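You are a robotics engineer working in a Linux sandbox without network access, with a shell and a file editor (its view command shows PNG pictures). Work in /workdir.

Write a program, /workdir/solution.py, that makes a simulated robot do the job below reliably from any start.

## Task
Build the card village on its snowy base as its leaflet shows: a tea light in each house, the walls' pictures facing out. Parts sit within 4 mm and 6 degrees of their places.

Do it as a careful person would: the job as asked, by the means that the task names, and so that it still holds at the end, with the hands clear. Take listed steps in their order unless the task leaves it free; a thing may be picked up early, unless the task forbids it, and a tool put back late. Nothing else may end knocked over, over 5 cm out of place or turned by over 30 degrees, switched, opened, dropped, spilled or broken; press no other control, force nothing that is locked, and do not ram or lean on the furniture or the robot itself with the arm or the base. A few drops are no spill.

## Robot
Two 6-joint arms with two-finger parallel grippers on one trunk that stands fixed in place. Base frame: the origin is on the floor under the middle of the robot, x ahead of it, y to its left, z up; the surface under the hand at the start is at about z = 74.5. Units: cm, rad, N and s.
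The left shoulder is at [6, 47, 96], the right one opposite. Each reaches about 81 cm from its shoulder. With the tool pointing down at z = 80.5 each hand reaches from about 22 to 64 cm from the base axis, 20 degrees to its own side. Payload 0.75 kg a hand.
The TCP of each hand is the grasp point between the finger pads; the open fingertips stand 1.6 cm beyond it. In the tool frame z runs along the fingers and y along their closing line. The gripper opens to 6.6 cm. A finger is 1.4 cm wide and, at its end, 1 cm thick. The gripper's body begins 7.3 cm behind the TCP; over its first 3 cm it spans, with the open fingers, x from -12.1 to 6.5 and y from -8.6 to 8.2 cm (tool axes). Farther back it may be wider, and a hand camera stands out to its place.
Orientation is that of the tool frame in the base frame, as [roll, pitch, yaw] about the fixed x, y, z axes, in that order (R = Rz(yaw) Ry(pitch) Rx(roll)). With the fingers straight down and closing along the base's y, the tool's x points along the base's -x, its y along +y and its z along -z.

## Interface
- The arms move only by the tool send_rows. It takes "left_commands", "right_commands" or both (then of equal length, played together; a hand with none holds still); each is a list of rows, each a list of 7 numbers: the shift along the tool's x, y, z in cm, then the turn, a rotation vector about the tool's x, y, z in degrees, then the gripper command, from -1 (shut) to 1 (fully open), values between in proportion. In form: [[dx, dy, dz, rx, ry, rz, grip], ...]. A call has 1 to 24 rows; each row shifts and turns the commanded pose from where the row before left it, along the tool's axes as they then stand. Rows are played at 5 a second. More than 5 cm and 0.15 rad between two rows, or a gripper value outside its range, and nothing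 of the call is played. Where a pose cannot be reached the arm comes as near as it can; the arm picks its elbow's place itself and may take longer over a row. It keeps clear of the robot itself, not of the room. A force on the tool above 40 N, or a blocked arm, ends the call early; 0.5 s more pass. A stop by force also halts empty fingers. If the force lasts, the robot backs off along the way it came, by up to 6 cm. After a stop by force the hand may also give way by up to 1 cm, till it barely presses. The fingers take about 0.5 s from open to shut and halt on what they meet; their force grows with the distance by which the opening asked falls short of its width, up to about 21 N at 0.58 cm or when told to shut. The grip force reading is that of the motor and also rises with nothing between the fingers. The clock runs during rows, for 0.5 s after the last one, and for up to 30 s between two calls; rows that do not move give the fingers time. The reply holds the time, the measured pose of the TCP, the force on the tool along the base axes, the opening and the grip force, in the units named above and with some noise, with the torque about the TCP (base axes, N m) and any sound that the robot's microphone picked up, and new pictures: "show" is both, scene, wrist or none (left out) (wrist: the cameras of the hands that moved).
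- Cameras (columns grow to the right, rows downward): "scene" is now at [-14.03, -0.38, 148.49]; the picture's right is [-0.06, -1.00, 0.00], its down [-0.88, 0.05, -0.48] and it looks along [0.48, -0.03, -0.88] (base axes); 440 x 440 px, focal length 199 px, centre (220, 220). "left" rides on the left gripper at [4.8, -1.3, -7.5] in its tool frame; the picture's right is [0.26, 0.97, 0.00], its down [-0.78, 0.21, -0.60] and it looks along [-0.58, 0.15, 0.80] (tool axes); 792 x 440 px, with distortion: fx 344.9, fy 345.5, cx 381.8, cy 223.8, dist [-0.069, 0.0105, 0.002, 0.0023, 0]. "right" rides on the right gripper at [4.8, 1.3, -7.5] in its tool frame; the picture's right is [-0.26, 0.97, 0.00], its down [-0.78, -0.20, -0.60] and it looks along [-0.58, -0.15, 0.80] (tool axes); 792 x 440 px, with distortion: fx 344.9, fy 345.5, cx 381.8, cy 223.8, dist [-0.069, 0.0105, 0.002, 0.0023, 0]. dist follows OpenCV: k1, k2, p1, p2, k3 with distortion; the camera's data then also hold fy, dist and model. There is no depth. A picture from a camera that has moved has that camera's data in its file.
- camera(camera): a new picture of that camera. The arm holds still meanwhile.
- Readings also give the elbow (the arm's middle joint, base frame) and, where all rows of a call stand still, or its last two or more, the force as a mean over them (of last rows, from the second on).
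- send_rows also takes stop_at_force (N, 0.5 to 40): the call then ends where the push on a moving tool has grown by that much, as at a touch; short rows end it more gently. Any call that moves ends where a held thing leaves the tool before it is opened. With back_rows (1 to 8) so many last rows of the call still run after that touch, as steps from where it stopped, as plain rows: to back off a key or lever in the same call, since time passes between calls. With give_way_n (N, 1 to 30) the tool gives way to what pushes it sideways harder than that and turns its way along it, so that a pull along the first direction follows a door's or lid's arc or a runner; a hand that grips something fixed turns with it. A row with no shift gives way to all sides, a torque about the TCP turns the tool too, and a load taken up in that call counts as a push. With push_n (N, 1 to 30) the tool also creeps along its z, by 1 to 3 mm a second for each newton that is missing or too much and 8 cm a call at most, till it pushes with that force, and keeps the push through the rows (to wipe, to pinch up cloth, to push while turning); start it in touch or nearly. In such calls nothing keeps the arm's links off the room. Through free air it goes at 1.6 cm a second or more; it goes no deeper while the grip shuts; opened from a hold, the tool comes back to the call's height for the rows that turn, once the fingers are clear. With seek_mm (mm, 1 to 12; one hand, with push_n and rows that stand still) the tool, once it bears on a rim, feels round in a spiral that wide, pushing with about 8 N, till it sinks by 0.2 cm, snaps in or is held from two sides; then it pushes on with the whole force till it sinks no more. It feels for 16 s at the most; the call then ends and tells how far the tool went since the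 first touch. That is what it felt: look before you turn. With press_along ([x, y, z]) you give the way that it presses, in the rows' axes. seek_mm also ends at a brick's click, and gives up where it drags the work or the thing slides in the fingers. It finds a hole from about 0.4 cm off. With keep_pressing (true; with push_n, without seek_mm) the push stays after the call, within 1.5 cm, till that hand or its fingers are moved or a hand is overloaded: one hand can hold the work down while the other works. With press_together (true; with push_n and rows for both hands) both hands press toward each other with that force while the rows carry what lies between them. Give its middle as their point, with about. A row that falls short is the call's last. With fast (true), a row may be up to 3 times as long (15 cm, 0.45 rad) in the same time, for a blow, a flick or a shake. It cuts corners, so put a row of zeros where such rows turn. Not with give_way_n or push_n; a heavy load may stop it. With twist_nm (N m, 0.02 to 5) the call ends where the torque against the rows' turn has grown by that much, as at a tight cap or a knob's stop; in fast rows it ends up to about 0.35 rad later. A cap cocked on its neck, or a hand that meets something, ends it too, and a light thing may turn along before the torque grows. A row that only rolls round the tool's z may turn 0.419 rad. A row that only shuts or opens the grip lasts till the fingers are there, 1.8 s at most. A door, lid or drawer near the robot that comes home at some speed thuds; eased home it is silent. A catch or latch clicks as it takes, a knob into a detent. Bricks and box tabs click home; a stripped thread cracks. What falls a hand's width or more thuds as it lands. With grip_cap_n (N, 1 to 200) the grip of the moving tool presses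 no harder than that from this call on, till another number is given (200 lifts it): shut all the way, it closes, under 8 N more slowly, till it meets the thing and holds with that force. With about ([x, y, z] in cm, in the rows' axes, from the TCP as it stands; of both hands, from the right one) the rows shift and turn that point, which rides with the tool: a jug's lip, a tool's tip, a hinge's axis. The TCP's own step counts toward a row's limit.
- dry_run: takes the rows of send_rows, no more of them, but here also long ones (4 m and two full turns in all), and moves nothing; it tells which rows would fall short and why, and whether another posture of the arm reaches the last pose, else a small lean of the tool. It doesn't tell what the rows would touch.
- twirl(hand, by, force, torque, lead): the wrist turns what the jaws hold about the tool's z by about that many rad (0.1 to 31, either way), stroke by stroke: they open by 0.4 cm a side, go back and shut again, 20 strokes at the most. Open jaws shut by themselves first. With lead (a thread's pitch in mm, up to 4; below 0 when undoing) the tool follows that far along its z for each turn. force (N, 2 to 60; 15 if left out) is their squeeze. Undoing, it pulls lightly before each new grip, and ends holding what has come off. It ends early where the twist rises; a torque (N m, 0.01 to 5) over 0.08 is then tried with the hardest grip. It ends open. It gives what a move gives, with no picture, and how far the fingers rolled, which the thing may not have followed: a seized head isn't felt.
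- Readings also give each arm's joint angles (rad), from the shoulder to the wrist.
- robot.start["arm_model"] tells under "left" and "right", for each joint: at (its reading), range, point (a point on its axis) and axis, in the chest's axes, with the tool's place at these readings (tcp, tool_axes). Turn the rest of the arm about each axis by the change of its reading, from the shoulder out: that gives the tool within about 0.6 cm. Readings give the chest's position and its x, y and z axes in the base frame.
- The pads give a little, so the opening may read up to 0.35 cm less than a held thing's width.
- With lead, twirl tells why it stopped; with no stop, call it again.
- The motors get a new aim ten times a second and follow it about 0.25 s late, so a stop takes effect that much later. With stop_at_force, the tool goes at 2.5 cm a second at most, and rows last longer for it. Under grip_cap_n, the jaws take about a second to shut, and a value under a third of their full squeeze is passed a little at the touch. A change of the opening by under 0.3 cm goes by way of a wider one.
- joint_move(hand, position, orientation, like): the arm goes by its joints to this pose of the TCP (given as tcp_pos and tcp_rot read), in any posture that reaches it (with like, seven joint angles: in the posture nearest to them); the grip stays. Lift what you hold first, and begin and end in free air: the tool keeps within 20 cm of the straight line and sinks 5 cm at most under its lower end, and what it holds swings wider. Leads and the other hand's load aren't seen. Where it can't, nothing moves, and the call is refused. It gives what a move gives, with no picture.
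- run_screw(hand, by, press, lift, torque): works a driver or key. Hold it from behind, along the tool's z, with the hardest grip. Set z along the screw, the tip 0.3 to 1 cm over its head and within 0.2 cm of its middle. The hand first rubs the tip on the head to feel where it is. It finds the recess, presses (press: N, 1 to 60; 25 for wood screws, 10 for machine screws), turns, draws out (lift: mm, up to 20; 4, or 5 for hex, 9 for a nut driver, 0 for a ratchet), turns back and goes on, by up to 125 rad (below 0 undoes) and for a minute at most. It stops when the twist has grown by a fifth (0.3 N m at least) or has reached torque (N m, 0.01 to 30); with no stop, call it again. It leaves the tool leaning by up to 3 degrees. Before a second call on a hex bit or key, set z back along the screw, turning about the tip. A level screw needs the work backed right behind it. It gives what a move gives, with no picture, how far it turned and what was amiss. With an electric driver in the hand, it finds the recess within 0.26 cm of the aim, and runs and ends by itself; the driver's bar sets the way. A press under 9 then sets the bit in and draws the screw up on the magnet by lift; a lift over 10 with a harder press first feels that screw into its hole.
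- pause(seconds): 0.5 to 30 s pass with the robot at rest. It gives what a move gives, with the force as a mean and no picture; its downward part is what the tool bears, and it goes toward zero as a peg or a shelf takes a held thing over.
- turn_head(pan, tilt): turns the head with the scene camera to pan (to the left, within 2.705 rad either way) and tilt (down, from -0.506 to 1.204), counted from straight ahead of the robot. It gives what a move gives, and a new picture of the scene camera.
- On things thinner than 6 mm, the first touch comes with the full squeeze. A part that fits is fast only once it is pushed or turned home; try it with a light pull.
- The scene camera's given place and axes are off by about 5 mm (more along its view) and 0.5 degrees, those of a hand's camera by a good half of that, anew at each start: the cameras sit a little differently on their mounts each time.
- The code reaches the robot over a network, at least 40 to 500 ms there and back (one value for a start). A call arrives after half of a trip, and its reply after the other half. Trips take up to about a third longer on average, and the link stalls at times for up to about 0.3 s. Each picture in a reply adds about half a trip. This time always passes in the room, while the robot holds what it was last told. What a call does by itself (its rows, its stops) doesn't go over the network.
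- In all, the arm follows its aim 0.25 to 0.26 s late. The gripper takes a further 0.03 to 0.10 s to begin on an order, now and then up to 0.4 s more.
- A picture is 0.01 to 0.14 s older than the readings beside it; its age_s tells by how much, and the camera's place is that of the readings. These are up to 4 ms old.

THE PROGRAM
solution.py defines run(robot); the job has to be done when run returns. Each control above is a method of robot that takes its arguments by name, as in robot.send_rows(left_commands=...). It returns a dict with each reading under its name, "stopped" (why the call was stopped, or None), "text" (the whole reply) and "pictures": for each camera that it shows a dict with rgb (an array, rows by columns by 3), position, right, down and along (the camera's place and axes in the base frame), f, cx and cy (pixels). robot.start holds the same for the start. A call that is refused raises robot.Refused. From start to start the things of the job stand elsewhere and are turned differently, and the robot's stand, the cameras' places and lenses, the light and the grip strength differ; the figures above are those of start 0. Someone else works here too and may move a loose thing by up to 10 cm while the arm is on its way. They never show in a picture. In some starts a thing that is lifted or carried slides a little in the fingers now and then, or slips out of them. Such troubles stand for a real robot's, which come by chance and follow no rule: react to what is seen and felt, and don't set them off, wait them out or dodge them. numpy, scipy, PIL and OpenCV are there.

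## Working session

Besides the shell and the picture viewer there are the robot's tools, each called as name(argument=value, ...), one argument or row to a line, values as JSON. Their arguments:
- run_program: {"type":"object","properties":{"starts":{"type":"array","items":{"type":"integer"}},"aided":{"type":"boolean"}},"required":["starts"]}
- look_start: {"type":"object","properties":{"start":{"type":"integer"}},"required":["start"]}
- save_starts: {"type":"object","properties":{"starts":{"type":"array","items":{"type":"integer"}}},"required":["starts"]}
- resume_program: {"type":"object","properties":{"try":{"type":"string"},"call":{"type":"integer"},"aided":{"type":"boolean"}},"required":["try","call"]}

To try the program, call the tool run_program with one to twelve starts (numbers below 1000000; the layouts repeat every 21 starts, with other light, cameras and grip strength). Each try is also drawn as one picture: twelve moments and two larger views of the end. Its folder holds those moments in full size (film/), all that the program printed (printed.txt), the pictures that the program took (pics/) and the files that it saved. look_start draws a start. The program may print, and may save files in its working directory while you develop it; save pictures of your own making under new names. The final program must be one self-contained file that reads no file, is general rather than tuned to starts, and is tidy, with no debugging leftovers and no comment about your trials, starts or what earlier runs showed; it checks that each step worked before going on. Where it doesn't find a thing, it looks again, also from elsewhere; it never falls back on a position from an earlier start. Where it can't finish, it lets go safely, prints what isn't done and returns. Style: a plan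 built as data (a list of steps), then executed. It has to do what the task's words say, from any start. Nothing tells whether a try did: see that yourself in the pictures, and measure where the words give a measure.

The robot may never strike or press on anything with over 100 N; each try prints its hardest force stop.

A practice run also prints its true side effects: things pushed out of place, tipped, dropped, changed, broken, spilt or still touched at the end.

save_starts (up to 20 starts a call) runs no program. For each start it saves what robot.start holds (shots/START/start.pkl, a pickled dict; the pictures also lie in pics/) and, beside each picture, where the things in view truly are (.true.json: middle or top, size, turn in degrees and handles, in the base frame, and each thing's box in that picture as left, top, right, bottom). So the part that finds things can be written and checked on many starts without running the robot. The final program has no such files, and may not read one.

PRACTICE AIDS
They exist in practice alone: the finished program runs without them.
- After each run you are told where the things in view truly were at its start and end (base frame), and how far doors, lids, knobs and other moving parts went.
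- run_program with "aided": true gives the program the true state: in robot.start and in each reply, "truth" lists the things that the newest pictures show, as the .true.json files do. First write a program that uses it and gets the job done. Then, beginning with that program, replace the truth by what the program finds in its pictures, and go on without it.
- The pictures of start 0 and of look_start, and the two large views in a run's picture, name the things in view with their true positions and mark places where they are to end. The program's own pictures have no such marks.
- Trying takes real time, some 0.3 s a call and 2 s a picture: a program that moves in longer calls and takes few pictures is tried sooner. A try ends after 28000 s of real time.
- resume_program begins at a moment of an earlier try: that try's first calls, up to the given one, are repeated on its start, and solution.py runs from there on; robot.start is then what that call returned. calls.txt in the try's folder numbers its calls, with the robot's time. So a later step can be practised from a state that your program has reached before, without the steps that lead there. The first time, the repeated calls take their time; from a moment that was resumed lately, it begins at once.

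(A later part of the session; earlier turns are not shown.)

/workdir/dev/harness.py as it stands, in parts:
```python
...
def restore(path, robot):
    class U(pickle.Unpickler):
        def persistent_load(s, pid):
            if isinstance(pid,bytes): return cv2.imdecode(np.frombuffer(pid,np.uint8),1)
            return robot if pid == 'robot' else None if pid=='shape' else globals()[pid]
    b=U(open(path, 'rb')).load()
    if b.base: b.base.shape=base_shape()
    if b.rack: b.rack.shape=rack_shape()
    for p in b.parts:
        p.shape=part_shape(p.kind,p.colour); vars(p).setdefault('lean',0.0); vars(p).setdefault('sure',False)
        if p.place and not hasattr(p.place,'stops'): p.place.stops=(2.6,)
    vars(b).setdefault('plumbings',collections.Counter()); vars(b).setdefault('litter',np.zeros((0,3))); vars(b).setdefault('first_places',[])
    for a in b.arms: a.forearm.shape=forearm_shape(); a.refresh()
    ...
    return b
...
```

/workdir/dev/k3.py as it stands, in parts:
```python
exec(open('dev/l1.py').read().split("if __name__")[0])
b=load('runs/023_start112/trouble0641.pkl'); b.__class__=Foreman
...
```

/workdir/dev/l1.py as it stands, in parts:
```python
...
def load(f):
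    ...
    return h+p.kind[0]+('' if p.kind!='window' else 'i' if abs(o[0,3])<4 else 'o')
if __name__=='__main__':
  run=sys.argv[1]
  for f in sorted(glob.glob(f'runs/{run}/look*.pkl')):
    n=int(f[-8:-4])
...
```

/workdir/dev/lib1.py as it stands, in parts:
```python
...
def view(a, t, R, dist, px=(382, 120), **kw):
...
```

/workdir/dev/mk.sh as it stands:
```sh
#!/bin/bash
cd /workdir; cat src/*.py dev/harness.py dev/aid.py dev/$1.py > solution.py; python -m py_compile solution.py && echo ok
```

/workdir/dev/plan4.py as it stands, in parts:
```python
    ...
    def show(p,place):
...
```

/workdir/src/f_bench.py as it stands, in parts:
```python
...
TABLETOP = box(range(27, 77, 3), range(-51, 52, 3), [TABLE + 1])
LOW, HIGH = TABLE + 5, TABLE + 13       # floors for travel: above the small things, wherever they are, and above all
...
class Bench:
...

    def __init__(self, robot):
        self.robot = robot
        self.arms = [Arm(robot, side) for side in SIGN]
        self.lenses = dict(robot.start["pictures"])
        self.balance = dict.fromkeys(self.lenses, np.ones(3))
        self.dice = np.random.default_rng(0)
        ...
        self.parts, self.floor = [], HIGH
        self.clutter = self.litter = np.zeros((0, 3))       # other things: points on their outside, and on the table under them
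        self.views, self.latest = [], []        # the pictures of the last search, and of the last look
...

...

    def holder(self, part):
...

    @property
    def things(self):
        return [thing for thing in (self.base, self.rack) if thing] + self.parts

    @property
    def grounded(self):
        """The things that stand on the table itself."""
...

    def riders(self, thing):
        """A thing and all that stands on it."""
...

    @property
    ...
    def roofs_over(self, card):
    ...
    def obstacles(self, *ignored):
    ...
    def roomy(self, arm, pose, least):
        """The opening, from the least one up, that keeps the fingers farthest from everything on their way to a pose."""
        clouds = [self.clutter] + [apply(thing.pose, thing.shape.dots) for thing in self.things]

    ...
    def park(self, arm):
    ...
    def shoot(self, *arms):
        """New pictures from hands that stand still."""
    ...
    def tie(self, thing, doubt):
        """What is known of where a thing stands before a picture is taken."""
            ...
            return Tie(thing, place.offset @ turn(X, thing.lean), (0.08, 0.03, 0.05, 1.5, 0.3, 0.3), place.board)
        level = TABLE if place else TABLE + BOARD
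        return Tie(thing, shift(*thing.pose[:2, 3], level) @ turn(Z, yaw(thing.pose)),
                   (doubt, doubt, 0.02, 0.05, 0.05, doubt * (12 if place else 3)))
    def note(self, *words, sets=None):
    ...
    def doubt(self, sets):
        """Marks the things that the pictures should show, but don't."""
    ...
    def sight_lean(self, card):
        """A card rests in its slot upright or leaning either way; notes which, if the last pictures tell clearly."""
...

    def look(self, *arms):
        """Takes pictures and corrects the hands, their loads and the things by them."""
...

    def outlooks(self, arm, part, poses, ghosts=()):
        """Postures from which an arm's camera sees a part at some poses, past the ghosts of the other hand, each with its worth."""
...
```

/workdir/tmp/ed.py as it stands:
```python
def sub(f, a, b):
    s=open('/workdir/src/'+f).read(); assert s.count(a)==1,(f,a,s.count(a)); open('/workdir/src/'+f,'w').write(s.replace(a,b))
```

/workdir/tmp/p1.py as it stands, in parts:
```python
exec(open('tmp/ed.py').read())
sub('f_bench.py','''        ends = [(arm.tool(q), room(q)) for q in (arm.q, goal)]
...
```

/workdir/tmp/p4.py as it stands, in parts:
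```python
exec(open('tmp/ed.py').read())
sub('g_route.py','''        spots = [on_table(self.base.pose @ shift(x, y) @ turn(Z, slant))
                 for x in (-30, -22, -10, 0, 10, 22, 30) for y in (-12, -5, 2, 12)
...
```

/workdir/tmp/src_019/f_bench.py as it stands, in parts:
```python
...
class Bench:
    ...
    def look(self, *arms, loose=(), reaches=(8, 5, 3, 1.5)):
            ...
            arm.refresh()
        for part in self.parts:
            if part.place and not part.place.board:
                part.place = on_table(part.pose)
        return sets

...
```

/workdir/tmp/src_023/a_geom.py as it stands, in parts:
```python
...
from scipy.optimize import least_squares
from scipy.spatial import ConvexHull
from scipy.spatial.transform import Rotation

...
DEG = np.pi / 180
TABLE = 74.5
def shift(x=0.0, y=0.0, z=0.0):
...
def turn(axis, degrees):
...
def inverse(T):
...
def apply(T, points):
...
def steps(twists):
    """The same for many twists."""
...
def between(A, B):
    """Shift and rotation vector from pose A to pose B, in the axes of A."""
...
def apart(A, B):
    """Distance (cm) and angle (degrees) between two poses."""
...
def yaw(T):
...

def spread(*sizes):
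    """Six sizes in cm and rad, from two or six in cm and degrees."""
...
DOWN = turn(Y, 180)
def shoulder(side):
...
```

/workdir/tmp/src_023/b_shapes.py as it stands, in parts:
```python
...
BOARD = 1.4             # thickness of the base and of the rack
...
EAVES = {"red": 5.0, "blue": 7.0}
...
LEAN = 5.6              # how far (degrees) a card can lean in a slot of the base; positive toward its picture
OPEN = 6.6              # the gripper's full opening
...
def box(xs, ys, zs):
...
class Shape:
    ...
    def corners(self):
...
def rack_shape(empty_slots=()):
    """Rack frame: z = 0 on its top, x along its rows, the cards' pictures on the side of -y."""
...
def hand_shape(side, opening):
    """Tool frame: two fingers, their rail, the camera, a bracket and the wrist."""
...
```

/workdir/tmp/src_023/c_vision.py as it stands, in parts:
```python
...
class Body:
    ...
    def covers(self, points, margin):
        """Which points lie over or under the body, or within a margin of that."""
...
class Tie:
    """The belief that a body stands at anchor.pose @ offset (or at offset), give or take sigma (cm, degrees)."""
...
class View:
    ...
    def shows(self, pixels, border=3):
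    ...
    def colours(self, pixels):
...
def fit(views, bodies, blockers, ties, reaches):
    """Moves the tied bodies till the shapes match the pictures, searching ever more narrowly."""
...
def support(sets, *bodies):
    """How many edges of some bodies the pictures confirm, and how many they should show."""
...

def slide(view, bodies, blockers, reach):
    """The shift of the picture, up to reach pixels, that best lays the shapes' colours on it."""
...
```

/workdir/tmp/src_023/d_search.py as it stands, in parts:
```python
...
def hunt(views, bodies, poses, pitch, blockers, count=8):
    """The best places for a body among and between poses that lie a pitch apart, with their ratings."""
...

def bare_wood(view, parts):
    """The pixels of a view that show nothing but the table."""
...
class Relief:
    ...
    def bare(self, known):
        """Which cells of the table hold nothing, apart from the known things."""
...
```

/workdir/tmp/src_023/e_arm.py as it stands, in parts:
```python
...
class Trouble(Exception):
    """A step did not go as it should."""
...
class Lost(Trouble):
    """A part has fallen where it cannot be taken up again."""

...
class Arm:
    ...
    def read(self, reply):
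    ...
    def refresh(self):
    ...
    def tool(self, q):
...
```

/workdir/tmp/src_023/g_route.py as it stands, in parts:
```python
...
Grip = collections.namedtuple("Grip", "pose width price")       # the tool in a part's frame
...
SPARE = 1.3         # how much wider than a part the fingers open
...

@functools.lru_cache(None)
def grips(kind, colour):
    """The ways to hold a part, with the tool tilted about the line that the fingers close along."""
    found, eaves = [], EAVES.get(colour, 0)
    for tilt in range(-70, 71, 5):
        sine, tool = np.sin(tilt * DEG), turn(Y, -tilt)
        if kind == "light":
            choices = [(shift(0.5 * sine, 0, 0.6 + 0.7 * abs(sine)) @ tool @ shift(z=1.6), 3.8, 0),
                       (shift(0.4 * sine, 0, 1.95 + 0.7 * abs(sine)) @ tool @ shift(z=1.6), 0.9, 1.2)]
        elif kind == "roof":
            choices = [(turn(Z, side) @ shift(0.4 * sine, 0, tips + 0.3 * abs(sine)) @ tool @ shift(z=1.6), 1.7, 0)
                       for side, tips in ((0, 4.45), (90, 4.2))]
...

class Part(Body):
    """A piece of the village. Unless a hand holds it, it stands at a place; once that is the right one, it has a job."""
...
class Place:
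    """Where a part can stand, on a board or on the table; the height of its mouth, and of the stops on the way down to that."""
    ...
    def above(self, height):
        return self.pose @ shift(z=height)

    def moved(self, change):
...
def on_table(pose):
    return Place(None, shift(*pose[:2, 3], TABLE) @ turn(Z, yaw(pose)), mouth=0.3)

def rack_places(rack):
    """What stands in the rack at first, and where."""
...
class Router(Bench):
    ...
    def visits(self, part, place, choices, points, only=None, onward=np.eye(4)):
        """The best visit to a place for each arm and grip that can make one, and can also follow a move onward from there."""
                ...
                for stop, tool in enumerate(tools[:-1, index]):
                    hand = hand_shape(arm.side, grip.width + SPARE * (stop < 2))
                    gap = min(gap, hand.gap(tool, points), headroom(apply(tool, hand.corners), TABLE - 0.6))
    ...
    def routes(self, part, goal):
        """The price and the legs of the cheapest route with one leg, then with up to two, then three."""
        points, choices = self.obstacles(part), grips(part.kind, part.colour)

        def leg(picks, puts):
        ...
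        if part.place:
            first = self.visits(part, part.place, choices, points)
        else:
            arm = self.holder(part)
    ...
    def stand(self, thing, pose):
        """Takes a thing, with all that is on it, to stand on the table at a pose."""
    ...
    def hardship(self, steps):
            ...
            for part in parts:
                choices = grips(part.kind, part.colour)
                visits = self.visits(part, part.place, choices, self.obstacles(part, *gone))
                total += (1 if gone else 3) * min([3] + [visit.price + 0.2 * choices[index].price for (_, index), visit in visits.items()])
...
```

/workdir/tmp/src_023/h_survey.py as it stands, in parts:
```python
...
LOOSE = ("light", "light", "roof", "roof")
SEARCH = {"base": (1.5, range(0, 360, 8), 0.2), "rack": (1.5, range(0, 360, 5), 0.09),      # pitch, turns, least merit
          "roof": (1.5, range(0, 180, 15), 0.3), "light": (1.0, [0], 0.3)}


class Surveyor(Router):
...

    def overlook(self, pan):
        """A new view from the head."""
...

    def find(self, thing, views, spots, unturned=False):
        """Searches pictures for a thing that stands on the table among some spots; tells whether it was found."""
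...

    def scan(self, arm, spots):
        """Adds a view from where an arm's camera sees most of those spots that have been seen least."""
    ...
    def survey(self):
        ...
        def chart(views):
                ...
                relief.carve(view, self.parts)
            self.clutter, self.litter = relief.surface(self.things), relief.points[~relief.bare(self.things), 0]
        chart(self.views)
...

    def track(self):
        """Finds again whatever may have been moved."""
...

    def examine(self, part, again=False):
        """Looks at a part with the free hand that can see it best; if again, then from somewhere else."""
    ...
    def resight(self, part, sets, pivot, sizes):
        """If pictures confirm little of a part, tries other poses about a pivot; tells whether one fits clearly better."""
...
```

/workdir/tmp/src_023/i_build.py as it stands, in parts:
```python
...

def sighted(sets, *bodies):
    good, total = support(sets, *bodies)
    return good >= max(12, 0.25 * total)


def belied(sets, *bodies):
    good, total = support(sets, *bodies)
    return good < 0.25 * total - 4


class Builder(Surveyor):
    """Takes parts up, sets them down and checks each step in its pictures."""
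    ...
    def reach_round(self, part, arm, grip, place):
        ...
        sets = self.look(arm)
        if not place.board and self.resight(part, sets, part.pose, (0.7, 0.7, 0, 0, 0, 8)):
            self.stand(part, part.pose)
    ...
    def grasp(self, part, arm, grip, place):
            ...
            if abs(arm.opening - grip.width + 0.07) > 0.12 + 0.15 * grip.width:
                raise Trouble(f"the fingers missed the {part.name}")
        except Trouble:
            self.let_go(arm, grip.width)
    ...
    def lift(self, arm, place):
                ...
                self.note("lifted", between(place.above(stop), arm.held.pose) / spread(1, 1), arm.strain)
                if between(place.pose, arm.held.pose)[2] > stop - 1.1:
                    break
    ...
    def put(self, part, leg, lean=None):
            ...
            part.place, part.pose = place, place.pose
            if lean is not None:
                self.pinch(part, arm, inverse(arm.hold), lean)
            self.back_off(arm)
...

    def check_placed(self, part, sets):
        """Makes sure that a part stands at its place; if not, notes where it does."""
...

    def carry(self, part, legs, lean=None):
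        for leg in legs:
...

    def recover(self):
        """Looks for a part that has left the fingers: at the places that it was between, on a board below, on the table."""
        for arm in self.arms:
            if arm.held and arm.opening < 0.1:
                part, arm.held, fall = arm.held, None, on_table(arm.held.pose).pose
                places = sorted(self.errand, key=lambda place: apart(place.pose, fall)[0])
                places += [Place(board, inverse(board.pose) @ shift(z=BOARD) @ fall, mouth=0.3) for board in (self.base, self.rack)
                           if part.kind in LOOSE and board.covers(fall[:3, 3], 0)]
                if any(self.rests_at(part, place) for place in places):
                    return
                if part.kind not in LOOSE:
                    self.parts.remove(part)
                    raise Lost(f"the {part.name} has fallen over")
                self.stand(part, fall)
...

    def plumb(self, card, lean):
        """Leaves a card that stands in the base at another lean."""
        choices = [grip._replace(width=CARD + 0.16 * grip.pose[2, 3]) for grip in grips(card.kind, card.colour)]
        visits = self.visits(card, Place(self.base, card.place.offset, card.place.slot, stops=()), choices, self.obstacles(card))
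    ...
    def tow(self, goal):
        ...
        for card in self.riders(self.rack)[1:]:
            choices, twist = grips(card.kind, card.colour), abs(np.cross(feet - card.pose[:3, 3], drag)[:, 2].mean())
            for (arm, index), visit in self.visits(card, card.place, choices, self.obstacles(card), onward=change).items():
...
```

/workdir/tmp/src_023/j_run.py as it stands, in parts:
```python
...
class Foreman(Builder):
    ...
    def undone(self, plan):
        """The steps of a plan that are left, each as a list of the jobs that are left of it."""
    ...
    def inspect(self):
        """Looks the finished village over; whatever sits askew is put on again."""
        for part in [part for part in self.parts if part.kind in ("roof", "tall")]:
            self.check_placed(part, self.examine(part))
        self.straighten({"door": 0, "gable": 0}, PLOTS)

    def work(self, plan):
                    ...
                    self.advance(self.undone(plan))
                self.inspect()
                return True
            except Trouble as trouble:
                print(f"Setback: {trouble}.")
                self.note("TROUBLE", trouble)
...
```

```bash
cd /workdir; cat > tmp/p2.py <<'EOF'
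exec(open('tmp/ed.py').read())
# look: second pass
s=open('src/f_bench.py').read()
a=s.index('    def look(self, *arms):'); b=s.index('    def outlooks(self')
s=s[:a]+'''    def adjust(self, arms, things):
        """Corrects some hands, their loads and some things by the last pictures."""
        hands = {arm: view.body for arm, view in zip(arms, self.latest)}
        ties = [Tie(hand, hand.pose, (0.12, 0.2)) for hand in hands.values()]
        for thing in things:
            arm = self.holder(thing)
            if arm:
                ties.append(Tie(thing, arm.hold if arm in hands else thing.pose, (0.3, 0.1, 0.3, 1.5, 3, 1.5), hands.get(arm)))
            else:
                ties.append(self.tie(thing, 0.15))
        sets, _ = fit(self.latest, things, things, ties, (8, 5, 3, 1.5))
        for arm, hand in hands.items():
            arm.trim = hand.pose @ inverse(arm.hand.pose) @ arm.trim
        for arm in self.arms:
            if arm.held:
                arm.hold = inverse(arm.tool(arm.q)) @ arm.held.pose
            arm.refresh()
        for part in self.grounded[2:]:
            part.place = on_table(part.pose)
        return sets

    def look(self, *arms):
        """Takes pictures and learns from them; returns the edges that they show."""
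        self.rack.shape = rack_shape(tuple((*place.offset[:2, 3], kind) for kind, _, place in rack_places(self.rack)
                                           if all(apart(place.pose, part.pose)[0] > 2 for part in self.parts)))
        self.latest = self.shoot(*arms)
        things = [thing for thing in self.things if not any(thing in self.riders(other) for other in self.doubted)]
        sets, leans = self.adjust(arms, things), {card: card.lean for card in self.slotted if card in things}
        for card in leans:
            self.sight_lean(card)
        if any(abs(card.lean - lean) > 2 for card, lean in leans.items()):
            sets = self.adjust(arms, things)
        self.doubt(sets)
        self.note("leans", *(f"{card.name.replace(' ', '-')}:{card.lean:.1f}{'' if card.sure else '?'}" for card in self.slotted))
        return sets

'''+s[b:]
open('src/f_bench.py','w').write(s)
EOF
python tmp/p2.py; cat > dev/k4.py <<'EOF'
# supports of riders in every look
exec(open('dev/l1.py').read().split("if __name__")[0])
for run in sys.argv[1:]:
  for f in sorted(glob.glob(f'runs/{run}/look*.pkl')):
    n=int(f[-8:-4]); b=load(f)
    if b.rack_home is None: continue
    sets=b.look(*b.shot)
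    for p in b.parts:
        if p.place and p.place.board and p.place.board not in b.doubted:
            g,t=support(sets,p)
            if t>10: print(run,n,p.name.replace(' ','-'),p.place.board.name,g,t,flush=True)
EOF
(OMP_NUM_THREADS=1 python dev/k4.py 023_start114 023_start110 023_start120 > tmp/k4a.txt 2>&1 &) ; (OMP_NUM_THREADS=1 python dev/k4.py 023_start116 023_start112 023_start123 > tmp/k4b.txt 2>&1 &); sleep 5; grep -h examined runs/023*/notes.txt | sed 's/[][]//g' | awk '{g=$(NF-1);t=$NF; printf "%.2f %d %d %s %s\n", g/(t+0.01), g, t, $3, $4}' | sort -n | head -24; grep -h examined runs/023*/notes.txt | wc -l
```

```text
0.24 33 136 red gable
0.29 41 139 red gable
0.33 44 135 red gable
0.36 50 138 red door
0.37 39 105 red gable
0.37 51 138 red door
0.37 51 138 red gable
0.37 55 150 tall 55
0.38 45 118 red gable
0.38 53 139 red door
0.40 56 140 red door
0.42 51 120 red gable
0.45 59 132 red door
0.45 61 137 red door
0.47 49 105 red door
0.47 55 117 red gable
0.47 62 132 red gable
0.47 64 136 red gable
0.47 67 142 tall 67
0.47 94 202 tall 94
0.48 54 113 red door
0.48 66 137 blue gable
0.48 67 139 red door
0.48 68 141 red door
154
```

```bash
cd /workdir; python dev/k1.py
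```

```text
648 right 38.0 [87.01 76.76 59.1 ] [186.21 156.06 109.45] [ 0.11 -0.22] [ 0.16 -0.32]
656 left 29.0 [170.43 152.83 116.64] [177.32 150.56 109.83] [ 0.1  -0.25] [ 0.15 -0.29]
664 right 43.0 [201.08 181.   138.8 ] [167.22 139.86  97.72] [ 0.1  -0.25] [ 0.17 -0.33]
672 left 28.0 [175.01 157.21 120.56] [179.35 152.15 111.1 ] [ 0.1  -0.24] [ 0.15 -0.29]
[ 0.17 -0.32] [ 0.18 -0.31]
```

View /workdir/tmp/b.png

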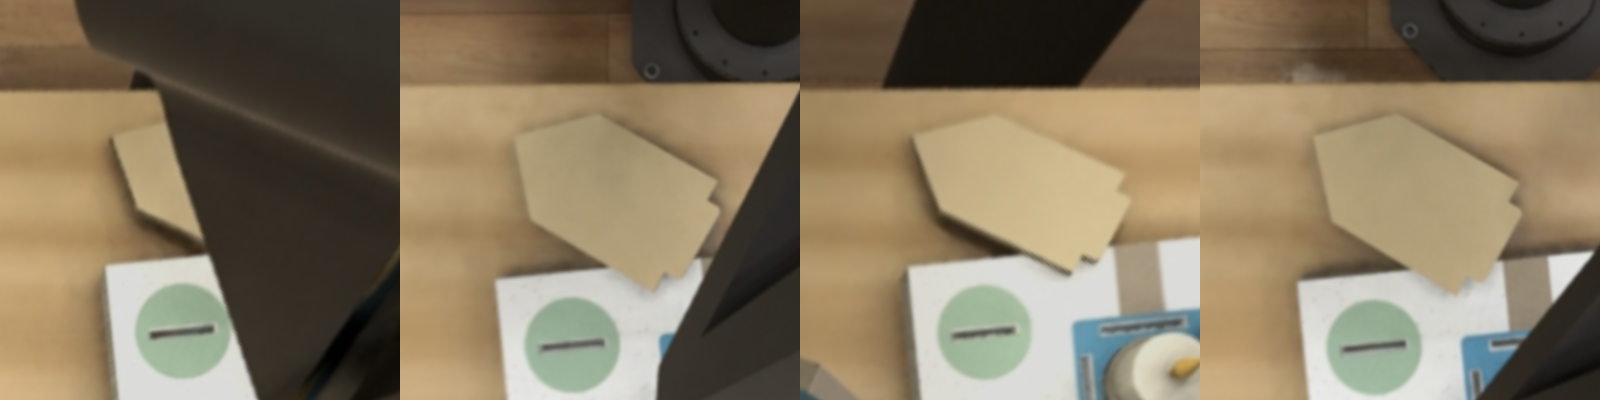

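```bash
cd /workdir; cat > tmp/p3.py <<'EOF'
exec(open('tmp/ed.py').read())
sub('a_geom.py','from scipy.spatial import ConvexHull\n','from scipy.signal import fftconvolve\nfrom scipy.spatial import ConvexHull\n')
sub('a_geom.py','''def spread(*sizes):''','''def lying(T):
    return T[2, 2] < 0.7


def spread(*sizes):''')
sub('d_search.py','''def bare_wood(view, parts):''','''def trace(view, card, spots, count=4):
    """The best places among some spots for a card that lies on its face or back, by its outline alone, with their ratings."""
    rim, pitch, half = card.shape.edges[card.shape.edges[:, 7] > 0.9], 0.2, 35
    axes = [np.arange(low - 7, high + 7, pitch) for low, high in zip(spots.min(0)[:2], spots.max(0)[:2])]
    grid = np.stack(np.meshgrid(*axes, [TABLE + 0.6], indexing="ij"), -1)[:, :, 0]
    pixels = view.pixels(grid)
    dx, dy = np.gradient(cv2.GaussianBlur(np.log(view.colours(pixels) + 12), (0, 0), 1.2), axis=(0, 1))
    field = ((dx + 1j * dy) ** 2).sum(-1) * view.shows(pixels)      # squared, so that either side may be the lighter one
    field, finds = field / (abs(field) + 0.0005), []
    for angle in range(0, 360, 5):
        pose = turn(Z, angle) @ turn(X, 90) @ shift(z=-rim[:, 2].mean())
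        stencil = np.zeros((2 * half + 1, 2 * half + 1), complex)
        cells = half - (apply(pose, rim[:, :3])[:, :2] / pitch).round().astype(int)
        stencil[tuple(cells.T)] = -(rim[:, 3:6] @ pose[:2, :3].T @ (1, -1j)) ** 2 / len(rim)
        scores = fftconvolve(field, stencil, "same").real
        finds.append((scores.max(), shift(*grid.reshape(-1, 3)[scores.argmax()]) @ pose))
    for rating, pose in sorted(finds, key=lambda find: -find[0])[:count]:
        yield from ((rating, pose @ turn(Z, face)) for face in (0, 180))


def bare_wood(view, parts):''')
sub('f_bench.py','''        level = TABLE if place else TABLE + BOARD
''','''        if lying(thing.pose):
            return Tie(thing, thing.pose, doubt * np.array([1, 1, 1, 12, 12, 12]))
        level = TABLE if place else TABLE + BOARD
''')
sub('g_route.py','''    return Place(None, shift(*pose[:2, 3], TABLE) @ turn(Z, yaw(pose)), mouth=0.3)''','''    return Place(None, pose if lying(pose) else shift(*pose[:2, 3], TABLE) @ turn(Z, yaw(pose)), mouth=0.3)''')
sub('g_route.py','''        return self.pose @ shift(z=height)''','''        return shift(z=height) @ self.pose''')
EOF
python tmp/p3.py; cat > dev/k5.py <<'EOF'
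exec(open('dev/l1.py').read().split("if __name__")[0])
views=[]
for n in (636,643,648,656,664,672,679):
    b=load(f'runs/023_start114/look{n:04d}.pkl'); b.look(*b.shot); v=b.latest[0]
    card=[p for p in b.parts if p.name=='blue door'][0]; views.append(v)
    spots=TABLETOP
    t=time.time(); F=list(trace(v,card,spots)); print(n,round(time.time()-t,1))
    for r,pose in F:
        card.place=on_table(pose); card.pose=pose
        sets,_=fit([v],[card],b.things,[b.tie(card,1)],(12,8,6,4,2.5,1.5))
        print('   ',round(r,2),apply(pose,(0,0,4)),round(yaw(pose)),pose[2,1].round(),support(sets,card),apply(card.pose,(0,0,4)),card.pose[2,:3])
EOF
OMP_NUM_THREADS=1 python dev/k5.py
```

```text
636 1.5
    0.67 [38.15  3.6  75.1 ] -85 1.0 (0, 0) [38.15  3.6  75.1 ] [0. 1. 0.]
    0.67 [38.15  3.6  75.1 ] 95 -1.0 (0, 0) [38.15  3.6  75.1 ] [ 0. -1.  0.]
    0.61 [37.95  3.79 75.1 ] -80 1.0 (np.int64(0), np.int64(2)) [37.95  3.79 75.1 ] [0. 1. 0.]
    0.61 [37.95  3.79 75.1 ] 100 -1.0 (np.int64(0), np.int64(2)) [37.95  3.79 75.1 ] [ 0. -1.  0.]
    0.57 [38.45  3.6  75.1 ] 95 1.0 (np.int64(3), np.int64(6)) [38.13  3.72 75.05] [-0.    1.   -0.01]
    0.57 [38.45  3.6  75.1 ] -85 -1.0 (np.int64(0), np.int64(8)) [38.45  3.6  75.1 ] [ 0. -1.  0.]
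    0.56 [38.15 12.   75.1 ] -90 1.0 (np.int64(1), np.int64(1)) [38.04 11.97 75.1 ] [ 0.  1. -0.]
    0.56 [38.15 12.   75.1 ] 90 -1.0 (np.int64(1), np.int64(1)) [38.03 11.97 75.1 ] [-0. -1. -0.]
643 1.3
    0.57 [ 41.65 -44.8   75.1 ] 90 1.0 (np.int64(36), np.int64(153)) [ 42.01 -45.18  75.33] [ 0.03  1.   -0.05]
    0.57 [ 41.65 -44.8   75.1 ] -90 -1.0 (np.int64(75), np.int64(225)) [ 41.55 -44.72  75.31] [-0.01 -1.    0.06]
    0.57 [ 41.35 -13.41  75.1 ] -75 1.0 (np.int64(2), np.int64(2)) [ 41.2  -13.41  75.  ] [-0.01  1.    0.  ]
    0.57 [ 41.35 -13.41  75.1 ] 105 -1.0 (np.int64(2), np.int64(2)) [ 41.2 -13.4  75. ] [ 0.01 -1.    0.  ]
    0.56 [ 36.4  -31.95  75.1 ] -175 1.0 (np.int64(70), np.int64(157)) [ 36.42 -31.89  75.31] [0.01 0.99 0.1 ]
    0.56 [ 36.4  -31.95  75.1 ] 5 -1.0 (np.int64(43), np.int64(229)) [ 36.4  -31.84  75.36] [-0.02 -0.99  0.1 ]
    0.55 [ 41.36 -13.42  75.1 ] -70 1.0 (np.int64(2), np.int64(2)) [ 41.16 -13.4   74.97] [-0.01  1.    0.  ]
    0.55 [ 41.36 -13.42  75.1 ] 110 -1.0 (np.int64(1), np.int64(1)) [ 41.17 -13.43  74.97] [ 0.01 -1.    0.  ]
648 2.3
    0.62 [ 38.25 -14.19  75.1 ] 105 1.0 (np.int64(12), np.int64(30)) [ 38.53 -14.02  75.02] [-0.01  1.    0.01]
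    0.62 [ 38.25 -14.19  75.1 ] -75 -1.0 (np.int64(5), np.int64(12)) [ 38.51 -13.77  75.09] [ 0.02 -1.    0.01]
    0.62 [ 38.65 -13.79  75.1 ] 100 1.0 (0, 0) [ 38.65 -13.79  75.1 ] [-0.  1.  0.]
    0.62 [ 38.65 -13.79  75.1 ] -80 -1.0 (0, 0) [ 38.65 -13.79  75.1 ] [ 0. -1.  0.]
    0.61 [ 38.45 -13.8   75.1 ] 95 1.0 (0, 0) [ 38.45 -13.8   75.1 ] [-0.  1.  0.]
    0.61 [ 38.45 -13.8   75.1 ] -85 -1.0 (0, 0) [ 38.45 -13.8   75.1 ] [ 0. -1.  0.]
    0.6 [ 38.24 -14.18  75.1 ] 110 1.0 (np.int64(9), np.int64(68)) [ 38.52 -13.39  75.21] [-0.07  1.    0.01]
    0.6 [ 38.24 -14.18  75.1 ] -70 -1.0 (np.int64(5), np.int64(65)) [ 38.49 -13.44  75.22] [ 0.09 -1.    0.01]
656 2.2
    0.72 [ 30.38 -11.84  75.1 ] -30 1.0 (np.int64(99), np.int64(105)) [ 30.34 -11.81  75.34] [ 0.11  0.99 -0.11]
    0.72 [ 30.38 -11.84  75.1 ] 150 -1.0 (np.int64(0), np.int64(157)) [ 30.38 -11.84  75.1 ] [ 0. -1.  0.]
    0.59 [ 29.97 -12.04  75.1 ] -35 1.0 (np.int64(99), np.int64(105)) [ 30.34 -11.81  75.33] [ 0.11  0.99 -0.11]
    0.59 [ 29.97 -12.04  75.1 ] 145 -1.0 (np.int64(0), np.int64(160)) [ 29.97 -12.04  75.1 ] [ 0. -1.  0.]
    0.59 [ 41.65 -44.8   75.1 ] 90 1.0 (np.int64(64), np.int64(173)) [ 42.07 -45.04  75.37] [ 0.05  1.   -0.05]
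    0.59 [ 41.65 -44.8   75.1 ] -90 -1.0 (np.int64(77), np.int64(225)) [ 41.41 -45.03  74.81] [-0.02 -0.99 -0.11]
    0.57 [ 30.38 -12.04  75.1 ] -25 1.0 (np.int64(98), np.int64(105)) [ 30.34 -11.81  75.35] [ 0.11  0.99 -0.11]
    0.57 [ 30.38 -12.04  75.1 ] 155 -1.0 (np.int64(0), np.int64(158)) [ 30.38 -12.04  75.1 ] [ 0. -1.  0.]
664 2.3
    0.74 [ 30.38 -11.64  75.1 ] -25 1.0 (np.int64(129), np.int64(152)) [ 30.15 -11.67  75.12] [ 0.14  0.99 -0.1 ]
    0.74 [ 30.38 -11.64  75.1 ] 155 -1.0 (np.int64(25), np.int64(205)) [ 29.82 -11.82  75.32] [-0.05 -1.    0.01]
    0.64 [ 30.58 -11.84  75.1 ] -20 1.0 (np.int64(71), np.int64(111)) [ 30.74 -11.51  75.19] [-0.03  1.    0.08]
    0.64 [ 30.58 -11.84  75.1 ] 160 -1.0 (np.int64(15), np.int64(178)) [ 30.9  -11.35  75.42] [ 0.04 -1.    0.07]
    0.62 [ 30.18 -11.64  75.1 ] -30 1.0 (np.int64(35), np.int64(130)) [ 29.66 -12.14  75.1 ] [-0.02  1.    0.05]
    0.62 [ 30.18 -11.64  75.1 ] 150 -1.0 (np.int64(23), np.int64(205)) [ 29.8  -11.77  75.27] [-0.06 -1.   -0.03]
    0.58 [ 63.45 -36.81  75.1 ] 80 1.0 (np.int64(38), np.int64(121)) [ 63.14 -36.79  75.17] [-0.03  1.    0.05]
    0.58 [ 63.45 -36.81  75.1 ] -100 -1.0 (np.int64(6), np.int64(193)) [ 63.79 -36.94  74.72] [ 0.03 -0.99 -0.1 ]
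672 1.4
    0.79 [ 30.38 -11.84  75.1 ] -30 1.0 (np.int64(100), np.int64(105)) [ 30.34 -11.82  75.37] [ 0.13  0.99 -0.11]
    0.79 [ 30.38 -11.84  75.1 ] 150 -1.0 (np.int64(0), np.int64(158)) [ 30.38 -11.84  75.1 ] [ 0. -1.  0.]
    0.62 [ 30.17 -12.04  75.1 ] -35 1.0 (np.int64(101), np.int64(105)) [ 30.34 -11.82  75.37] [ 0.13  0.99 -0.12]
    0.62 [ 30.17 -12.04  75.1 ] 145 -1.0 (np.int64(0), np.int64(159)) [ 30.17 -12.04  75.1 ] [ 0. -1.  0.]
    0.59 [ 30.58 -11.84  75.1 ] -25 1.0 (np.int64(101), np.int64(105)) [ 30.34 -11.82  75.38] [ 0.13  0.99 -0.12]
    0.59 [ 30.58 -11.84  75.1 ] 155 -1.0 (np.int64(0), np.int64(158)) [ 30.58 -11.84  75.1 ] [ 0. -1.  0.]
    0.57 [ 41.25 -44.8   75.1 ] 90 1.0 (np.int64(47), np.int64(153)) [ 41.89 -45.04  75.37] [ 0.03  1.   -0.05]
    0.57 [ 41.25 -44.8   75.1 ] -90 -1.0 (np.int64(72), np.int64(225)) [ 41.44 -44.83  75.13] [-0.03 -1.   -0.02]
679 2.1
    0.56 [34.2  -2.65 75.1 ] 0 1.0 (0, 0) [34.2  -2.65 75.1 ] [0. 1. 0.]
    0.56 [34.2  -2.65 75.1 ] 180 -1.0 (0, 0) [34.2  -2.65 75.1 ] [ 0. -1.  0.]
    0.55 [ 42.8  -11.75  75.1 ] 175 1.0 (np.int64(3), np.int64(3)) [ 42.18 -11.71  74.96] [ 0.01  1.   -0.02]
    0.55 [ 42.8  -11.75  75.1 ] -5 -1.0 (np.int64(2), np.int64(2)) [ 42.17 -11.71  74.95] [-0.01 -1.   -0.02]
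    0.55 [ 42.6  -11.95  75.1 ] 180 1.0 (np.int64(3), np.int64(3)) [ 42.26 -11.96  75.01] [ 0.    1.   -0.01]
    0.55 [ 42.6  -11.95  75.1 ] 0 -1.0 (np.int64(3), np.int64(3)) [ 42.27 -11.96  75.01] [-0.   -1.   -0.01]
    0.55 [ 42.8  -12.75  75.1 ] -175 1.0 (np.int64(34), np.int64(45)) [ 42.43 -12.64  75.1 ] [-0.01  1.    0.  ]
    0.55 [ 42.8  -12.75  75.1 ] 5 -1.0 (np.int64(21), np.int64(43)) [ 42.45 -12.62  75.08] [-0.01 -1.    0.  ]
```

```bash
cd /workdir; diff -r tmp/src_023 src | grep -c '^[<>]'; wc -l tmp/k4a.txt tmp/k4b.txt; tail -n 2 tmp/k4a.txt tmp/k4b.txt; pgrep -fa k4.py; cat tmp/k4a.txt tmp/k4b.txt | awk 'NF==6 && $5<0.2*$6-6' | awk '{printf "%s:%s %s %s %d/%d; ", substr($1,10),$2,$3,$4,$5,$6} END{print ""}' | fold -w 220 | head -40
```

```text
63
  2781 tmp/k4a.txt
  2792 tmp/k4b.txt
  5573 total
==> tmp/k4a.txt <==
023_start120 562 red-gable base 48 58
023_start120 562 light base 8 19

==> tmp/k4b.txt <==
023_start123 786 tall rack 46 75
023_start123 786 red-gable base 29 60
114:603 short rack 1/45; 114:643 blue-door base 11/149; 114:664 blue-door base 11/135; 114:691 blue-door base 18/143; 114:698 blue-door base 14/137; 114:705 blue-door base 14/126; 114:716 blue-door base 10/106; 114:724 b
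lue-door base 17/146; 114:732 blue-door base 4/52; 114:740 blue-door base 2/59; 114:753 blue-door base 16/232; 114:761 blue-door base 7/160; 114:769 blue-door base 5/64; 114:777 blue-door base 13/219; 114:798 blue-door b
ase 14/200; 114:806 blue-door base 13/173; 114:823 blue-door base 17/200; 114:842 blue-door base 5/92; 114:850 blue-door base 15/200; 114:868 blue-door base 15/117; 114:882 blue-door base 13/200; 114:894 blue-door base 1
6/232; 114:926 blue-door base 3/68; 114:930 short rack 0/82; 114:930 blue-door base 23/212; 114:953 blue-door base 15/200; 114:965 blue-door base 8/85; 114:985 blue-door base 11/90; 114:997 red-door base 6/76; 114:997 re
d-window base 5/60; 114:997 blue-door base 4/169; 114:1010 blue-door base 17/142; 114:1010 tall rack 6/87; 114:1018 blue-door base 4/139; 114:1039 blue-door base 9/200; 114:1047 blue-door base 11/137; 114:1062 blue-door 
base 19/198; 114:1096 blue-door base 3/81; 114:1108 blue-door base 10/142; 114:1116 blue-door base 15/117; 114:1124 blue-door base 11/183; 114:1137 blue-door base 11/140; 114:1145 blue-door base 5/168; 114:1153 blue-door
 base 8/78; 114:1161 blue-door base 20/200; 114:1183 blue-door base 10/200; 114:1190 blue-door base 9/171; 114:1196 blue-door base 1/36; 114:1207 blue-door base 16/200; 114:1216 blue-door base 3/90; 114:1240 blue-door ba
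se 10/125; 114:1246 blue-door base 9/122; 114:1262 red-window base 0/35; 114:1270 blue-door base 13/204; 114:1278 blue-door base 8/73; 114:1284 blue-door base 11/212; 114:1292 blue-door base 18/193; 114:1301 blue-door ba
se 11/232; 114:1310 blue-door base 17/200; 114:1330 blue-door base 16/154; 114:1339 blue-door base 15/200; 114:1354 blue-door base 10/212; 114:1383 blue-door base 13/200; 114:1392 blue-door base 20/200; 114:1398 blue-doo
r base 9/139; 114:1412 blue-door base 3/81; 114:1419 blue-door base 21/200; 114:1430 blue-door base 10/140; 114:1438 blue-door base 16/200; 114:1466 blue-door base 2/85; 114:1470 blue-door base 1/57; 114:1473 blue-door b
ase 1/57; 110:650 red-gable base 6/104; 110:653 red-gable base 2/44; 110:653 blue-gable base 0/35; 110:669 blue-window base 0/32; 110:686 red-window base 0/39; 110:699 red-window base 0/39; 110:699 short rack 6/86; 110:8
53 red-window base 0/35; 116:166 red-door rack 0/47; 116:630 blue-window base 0/55; 116:656 red-window base 1/51; 116:656 red-gable base 13/130; 116:674 red-window base 0/32; 116:683 blue-door base 13/136; 116:707 red-wi
ndow base 0/39; 116:712 red-door base 1/41; 116:719 blue-door base 0/41; 116:724 red-window base 0/39; 116:772 red-gable base 0/32; 116:809 red-window base 0/36; 116:844 blue-gable base 23/146; 116:852 blue-gable base 9/
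78; 116:875 red-window base 0/38; 116:901 red-gable base 0/43; 112:624 red-gable base 4/119; 112:686 red-door base 0/74; 112:686 red-window base 1/44; 112:688 red-door base 9/95; 112:692 red-door base 11/96; 112:692 blue
-door base 14/150; 112:709 red-window base 0/35; 112:709 blue-window base 0/36; 112:709 blue-window base 0/36; 112:716 red-window base 0/32; 112:716 red-window base 1/42; 112:725 red-window base 0/45; 112:735 red-window 
base 0/34; 112:742 red-gable base 0/33; 112:757 blue-window base 1/37; 112:761 blue-window base 1/37; 112:767 red-window base 0/37; 112:777 blue-window base 0/42; 112:787 blue-window base 0/57; 112:792 blue-window base 0
/55; 112:804 blue-window base 0/55; 112:808 red-window base 2/42; 112:841 blue-window base 8/75; 112:841 blue-gable base 5/71; 112:845 blue-window base 4/88; 112:853 blue-window base 7/74; 112:899 red-gable base 0/50; 11
2:915 red-window base 0/39; 123:664 red-gable base 14/137; 123:685 red-door base 0/31; 123:687 red-door base 0/31; 123:691 red-door base 0/36; 123:694 red-window base 0/37; 123:694 blue-window base 0/44; 123:711 red-wind
ow base 0/39; 123:723 red-door base 2/48; 123:730 red-door base 0/31; 123:730 red-window base 0/39; 123:733 red-window base 0/39; 123:738 red-window base 0/39; 123:750 red-window base 1/36; 123:758 blue-window base 0/31;
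 123:762 red-window base 0/43; 123:773 red-window base 0/39; 123:773 blue-door base 0/38; 123:781 red-window base 0/45; 123:781 blue-window base 0/45; 
```

```bash
cd /workdir; pkill -f k4.py; cat > tmp/p4.py <<'EOF'
exec(open('tmp/ed.py').read())
def cut(f,a,b,new=''):
    s=open('/workdir/src/'+f).read(); i=s.index(a); j=s.index(b,i); old=s[i:j]; open('/workdir/src/'+f,'w').write(s[:i]+new+s[j:]); return old
# ---- vision helpers
cut('i_build.py','def sighted(sets','class Builder')
sub('c_vision.py','''def slide(view, bodies''','''def sighted(sets, *bodies):
    good, total = support(sets, *bodies)
    return good >= max(12, 0.25 * total)


def belied(sets, *bodies):
    good, total = support(sets, *bodies)
    return good < 0.25 * total - 4


def slide(view, bodies''')
# ---- grips
sub('g_route.py','''class Part(Body):''','''@functools.lru_cache(None)
def edge_grips(kind, colour):
    """The ways to hold a lying card across its width, with a corner of each fingertip down on the table."""
    width, eaves = 5.5 if kind == "window" else 6.2, EAVES.get(colour, 0)
    rows = {"short": [(2.4, 4.3)], "tall": [(2.4, 4.4), (4.4, 3.4)]}.get(kind, [(eaves - 1, width), (eaves / 2, width)])
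    return [Grip(turn(Z, side) @ shift(way * (0.35 - 0.68 * np.cos(tilt * DEG)), 0, z - 0.68 * np.sin(tilt * DEG))
                 @ turn(Y, -way * tilt) @ shift(z=1.6) @ DOWN, width, 0.5)
            for z, width in rows for side in (90, 270) for way in (-1, 1) for tilt in range(35, 80, 5)]


class Part(Body):''')
sub('g_route.py','''    @property
    def turns(self):''','''    @property
    def grips(self):
        return grips(self.kind, self.colour) + (edge_grips(self.kind, self.colour) if self.place and lying(self.pose) else [])

    @property
    def turns(self):''')
sub('g_route.py','hand = hand_shape(arm.side, grip.width + SPARE * (stop < 2))','hand = hand_shape(arm.side, min(grip.width + SPARE * (stop < 2), OPEN))')
sub('g_route.py','''        points, choices = self.obstacles(part), grips(part.kind, part.colour)
''','''        points, choices = self.obstacles(part), part.grips
''')
sub('g_route.py','''            first = self.visits(part, part.place, choices, points)
''','''            first = self.visits(part, part.place, choices, np.vstack([points, self.litter]) if part.kind == "light" else points)
''')
sub('g_route.py','''                choices = grips(part.kind, part.colour)
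                visits''','''                choices = part.grips
                visits''')
sub('f_bench.py','clouds = [self.clutter] + [apply','clouds = [self.clutter, self.litter] + [apply')
sub('f_bench.py','# other things: points on their outside, and on the table under them','# other things: points on their outside, and on their feet')
sub('h_survey.py','relief.points[~relief.bare(self.things), 0]','relief.points[~relief.bare(self.things), 0] + 0.8 * Z')
sub('i_build.py','''            choices, twist = grips(card.kind, card.colour), abs''','''            choices, twist = card.grips, abs''')
sub('i_build.py','for grip in grips(card.kind, card.colour)]','for grip in card.grips]')
# ---- search
sub('h_survey.py','''          "roof": (1.5, range(0, 180, 15), 0.3), "light": (1.0, [0], 0.3)}
''','''          "roof": (1.5, range(0, 180, 15), 0.3), "light": (1.0, [0], 0.3)}
''')
cut('h_survey.py','    def find(self, thing','    def scan(self','''    def guesses(self, thing, views, spots, others, unturned):
        """Likely poses among some spots for a thing on the table, each rated against the least that will do."""
        if lying(thing.pose):
            return [(rating / 0.45, pose) for rating, pose in trace(views[-1], thing, spots)]
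        pitch, yaws, least = SEARCH[thing.name]
        if unturned:
            pitch, yaws = 0.7, yaw(thing.pose) + np.arange(-6, 7, 2)
        grid = box(*(np.arange(low - 2, high + 2, pitch) for low, high in zip(spots.min(0)[:2], spots.max(0)[:2])),
                   [TABLE if isinstance(thing, Part) else TABLE + BOARD])
        for other in others:
            grid = grid[~other.covers(grid, 0.5)]
        poses = steps(np.array([[*spot, 0, 0, angle * DEG] for spot in grid for angle in yaws]))
        pitches = spread(pitch, pitch, 0, 0, 0, np.ptp(yaws[:2]))
        return [(rating / least, pose) for rating, pose in hunt(views, self.riders(thing), poses, pitches, others)]

    def find(self, thing, views, spots, unturned=False):
        """Searches pictures for a thing that is on the table among some spots; tells whether it was found."""
        riders, finds = self.riders(thing), [(0, thing.pose)]
        others = [other for other in self.things if other not in riders]
        reaches = (12, 8, 6, 4, 2.5, 1.5) if lying(thing.pose) else (6, 4, 2.5, 1.5)
        for rating, pose in self.guesses(thing, views, spots, others, unturned):
            self.stand(thing, pose)
            sets, _ = fit(views, riders, riders + others, [self.tie(body, 1) for body in riders], reaches)
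            good, total = support(sets, *riders)
            self.note("candidate", thing.name, rating, good, total, thing.pose[:3, 3], thing.pose[2, :3])
            if good > 30 and rating * good / total > 1:
                finds.append((rating * good * good / total, thing.pose))
        self.stand(thing, max(finds, key=lambda find: find[0])[1])
        return len(finds) > 1

''')
old=cut('i_build.py','    def check_placed(self','    def carry(self')
cut('i_build.py','    def recover(self)','    def plumb(self','''    def recover(self):
        """Notes where a part that has left the fingers may be: at the places that it was between, or on what was below."""
        for arm in self.arms:
            if arm.held and arm.opening < 0.1:
                part, arm.held = arm.held, None
                below = shift(*part.pose[:2, 3], TABLE + BOARD) @ turn(Z, yaw(part.pose))
                places = [place for place in self.errand if place.board and apart(place.pose, below)[0] < 8]
                places += [Place(board, inverse(board.pose) @ below, mouth=0.3) for board in (self.base, self.rack)
                           if part.kind in LOOSE and board.covers(below[:3, 3], 0)]
                self.stand(part, self.suspect(part, *places))
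                self.trusted.append(part)

''')
cut('h_survey.py','    def track(self)','    def examine(self','''    def search(self, thing):
        """Looks for a thing on the table, ever farther from where it was."""
        before, self.views = thing.pose, []
        marks = np.array([body.pose[:3, 3] for body in self.riders(thing) if len(body.shape.patches)])
        near, far = sorted(self.arms, key=lambda arm: np.linalg.norm(shoulder(arm.side) - marks.mean(0)))
        for count, arm in enumerate((near, near, far) * 5):
            radius = max(14, 3.5 * count)
            spots = TABLETOP[np.linalg.norm(TABLETOP - before[:3, 3], axis=1) < radius]
            sights = TABLETOP[(np.linalg.norm(TABLETOP[:, None] - marks, axis=-1) < radius - 2).any(1)]
            with contextlib.suppress(NoWay):
                if len(spots) and len(sights):
                    self.park(self.other(arm))
                    self.scan(arm, sights)
                    if any(self.find(thing, self.views, spots, unturned) for unturned in (True, False)[count > 3:]):
                        break
        else:
            raise Lost(f"the {thing.name} is not to be found")
        self.note("found", thing.name, between(before, thing.pose) / spread(1, 1), thing.pose[:3, 3], thing.pose[2, :3])
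        self.doubted.remove(thing)
        self.trusted.append(thing)
        for part in self.riders(thing)[1:]:
            if apart(before, thing.pose)[0] > 1 and set(self.roofs_over(part)) <= {part}:
                self.suspect(part, part.place)

    def suspect(self, part, *places):
        """Notes that a part is at one of some places, or else has fallen; returns the pose to search from then."""
        fall = shift(*part.pose[:2, 3], TABLE) @ turn(X, 0 if part.kind in LOOSE else 90)
        self.suspects[part] = places, fall
        return fall

    def track(self):
        """Finds again whatever may have been moved or may have fallen."""
        while self.doubted or self.suspects:
            self.floor = HIGH if self.doubted else LOW
            if self.doubted:
                self.search(self.doubted[0])
                continue
            part, (places, fall) = self.suspects.popitem()
            if not any(self.rests_at(part, place) for place in places):
                self.note("fallen", part.name)
                part.job, part.lean = None, 0.0
                self.stand(part, fall)
                self.doubted.append(part)
        self.floor = LOW

    def rests_at(self, part, place):
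        """Tells whether a part is at or near a place on a board, for all that two looks show."""
        for again in (False, True):
            part.place, part.pose = place, place.pose @ turn(X, part.lean)
            sets = self.examine(part, again)
            if self.check_placed(part, sets) or not belied(sets, part) or place.board in self.doubted:
                return True
        return False

    def check_placed(self, part, sets):
        """Tells whether pictures show a part at its place. If it sits askew there, that is noted as a trouble."""
        place, middle = part.place, shift(*part.shape.corners.mean(0))
        self.note("placed", support(sets, part), between(place.pose, part.pose) / spread(1, 1), sets=sets)
        seen = self.resight(part, sets, place.pose, (0.5, 0.4, 0.4, 6, 5, 5)) or sighted(sets, part)
        lean = np.clip(between(place.pose, part.pose)[3] / DEG, -LEAN, LEAN) if place.slot else 0
        if seen and place.board and np.greater(apart(place.pose @ turn(X, lean) @ middle, part.pose @ middle), (0.33, 4.5)).any():
            part.place, part.job, part.lean = place.moved(inverse(place.pose) @ part.pose), None, 0.0
            raise Trouble(f"the {part.name} sits askew")
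        return seen

''')
sub('h_survey.py','''    def overlook(self, pan):''','''    def __init__(self, robot):
        super().__init__(robot)
        self.suspects = {}      # parts that may have fallen: the places where they may be, and where to search otherwise

    def overlook(self, pan):''')
# ---- building
sub('i_build.py','self.resight(part, sets, part.pose, (0.7, 0.7, 0, 0, 0, 8))','self.resight(part, sets, shift(*part.pose[:3, 3]), (0.7, 0.7, 0, 0, 0, 8))')
sub('i_build.py','''                raise Trouble(f"the fingers missed the {part.name}")
''','''                if place.board:
                    self.suspect(part, place)
                raise Trouble(f"the fingers missed the {part.name}")
''')
sub('i_build.py','if between(place.pose, arm.held.pose)[2] > stop - 1.1:','if (arm.held.pose - place.pose)[2, 3] > stop - 1.1:')
sub('i_build.py','            if lean is not None:\n','            if lean is not None and leg.grip.width < 1:\n')
sub('j_run.py','''        for part in [part for part in self.parts if part.kind in ("roof", "tall")]:
            self.check_placed(part, self.examine(part))
''','''        for part in self.parts:
            if part.kind in ("roof", "tall"):
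                self.suspect(part, part.place)
''')
sub('j_run.py','''                self.inspect()
                return True
''','''                self.inspect()
                if not self.undone(plan):
                    return True
''')
sub('e_arm.py','"""A part has fallen where it cannot be taken up again."""','"""A thing is nowhere to be found."""')
s=open('dev/harness.py').read()
s=s.replace("vars(b).setdefault('plumbings'","vars(b).setdefault('suspects',{}); vars(b).setdefault('plumbings'"); open('dev/harness.py','w').write(s)
EOF
python tmp/p4.py && dev/mk.sh e17; sed -n '/def straighten/,/def withdraw/p' src/j_run.py
```

```text
ok
    def straighten(self, needs, houses):
        """Makes sure that the cards of some houses have the leans that are needed."""
        cards = [card for card in self.slotted if card.job and card.job.house in houses and card.kind in needs]
        looks = collections.Counter()
        while True:
            self.track()
            wrong = [card for card in cards if card.sure and abs(card.lean - needs[card.kind]) > LEAN / 2 and self.plumbings[card] < 10]
            unsure = [card for card in cards if not card.sure and looks[card] < 3]
            if wrong:
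                card = min(wrong, key=lambda card: card.kind == "window")
                self.plumbings[card] += 1
                hindrances = [arm.held for arm in self.arms if arm.held] + self.roofs_over(card)
                if hindrances:
                    self.set_aside(hindrances[0])
                    raise Trouble(f"the {card.name} leans")
                self.plumb(card, needs[card.kind])
                looks.clear()
            elif unsure:
                with contextlib.suppress(NoWay):
                    self.examine(unsure[0], again=looks[unsure[0]] > 0)
                looks[unsure[0]] += 1
            else:
                return

    def advance(self, steps):
        """Does the first of some steps. If its parts are hard to reach, the rack is drawn to a better place first."""
        self.straighten(steps[0][0].needs, [job.house for job in steps[0]])
        for tows in range(4):
            moves = self.schedule(steps[0], iter(range(4)))
            self.note("schedule", moves and [f"{m.part.name}:{m.price:.1f}" for m in moves])
            if tows == 3 or any(arm.held for arm in self.arms) or (moves and (tows or self.hardship(steps[:1]) < 4)):
                break
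            goal = self.handier_rack(steps)
            if goal is None or (moves and np.less(apart(goal, self.rack.pose), (0.8, 2)).all()):
                break
            self.tow(goal)
        if not moves:
            raise NoWay("no hand can bring the next parts to their places")
        for index, move in enumerate(moves):
            self.straighten(move.job.needs, [later.job.house for later in moves[index:]])
            self.deliver(move.part, move.job)

    def inspect(self):
        """Looks the finished village over; whatever sits askew is put on again."""
        for part in self.parts:
            if part.kind in ("roof", "tall"):
                self.suspect(part, part.place)
        self.straighten({"door": 0, "gable": 0}, PLOTS)

    def work(self, plan):
        """Tells whether the plan was carried out."""
        for arm in self.arms:
            arm.anchor(arm.q)
        for _ in range(25):
            try:
                if self.rack_home is None:
                    self.survey()
                self.recover()
                self.track()
                while self.undone(plan):
                    self.advance(self.undone(plan))
                self.inspect()
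                if not self.undone(plan):
                    return True
            except Trouble as trouble:
                print(f"Setback: {trouble}.")
                self.note("TROUBLE", trouble)
                if isinstance(trouble, Lost):
                    break
        return False

    def withdraw(self):
```

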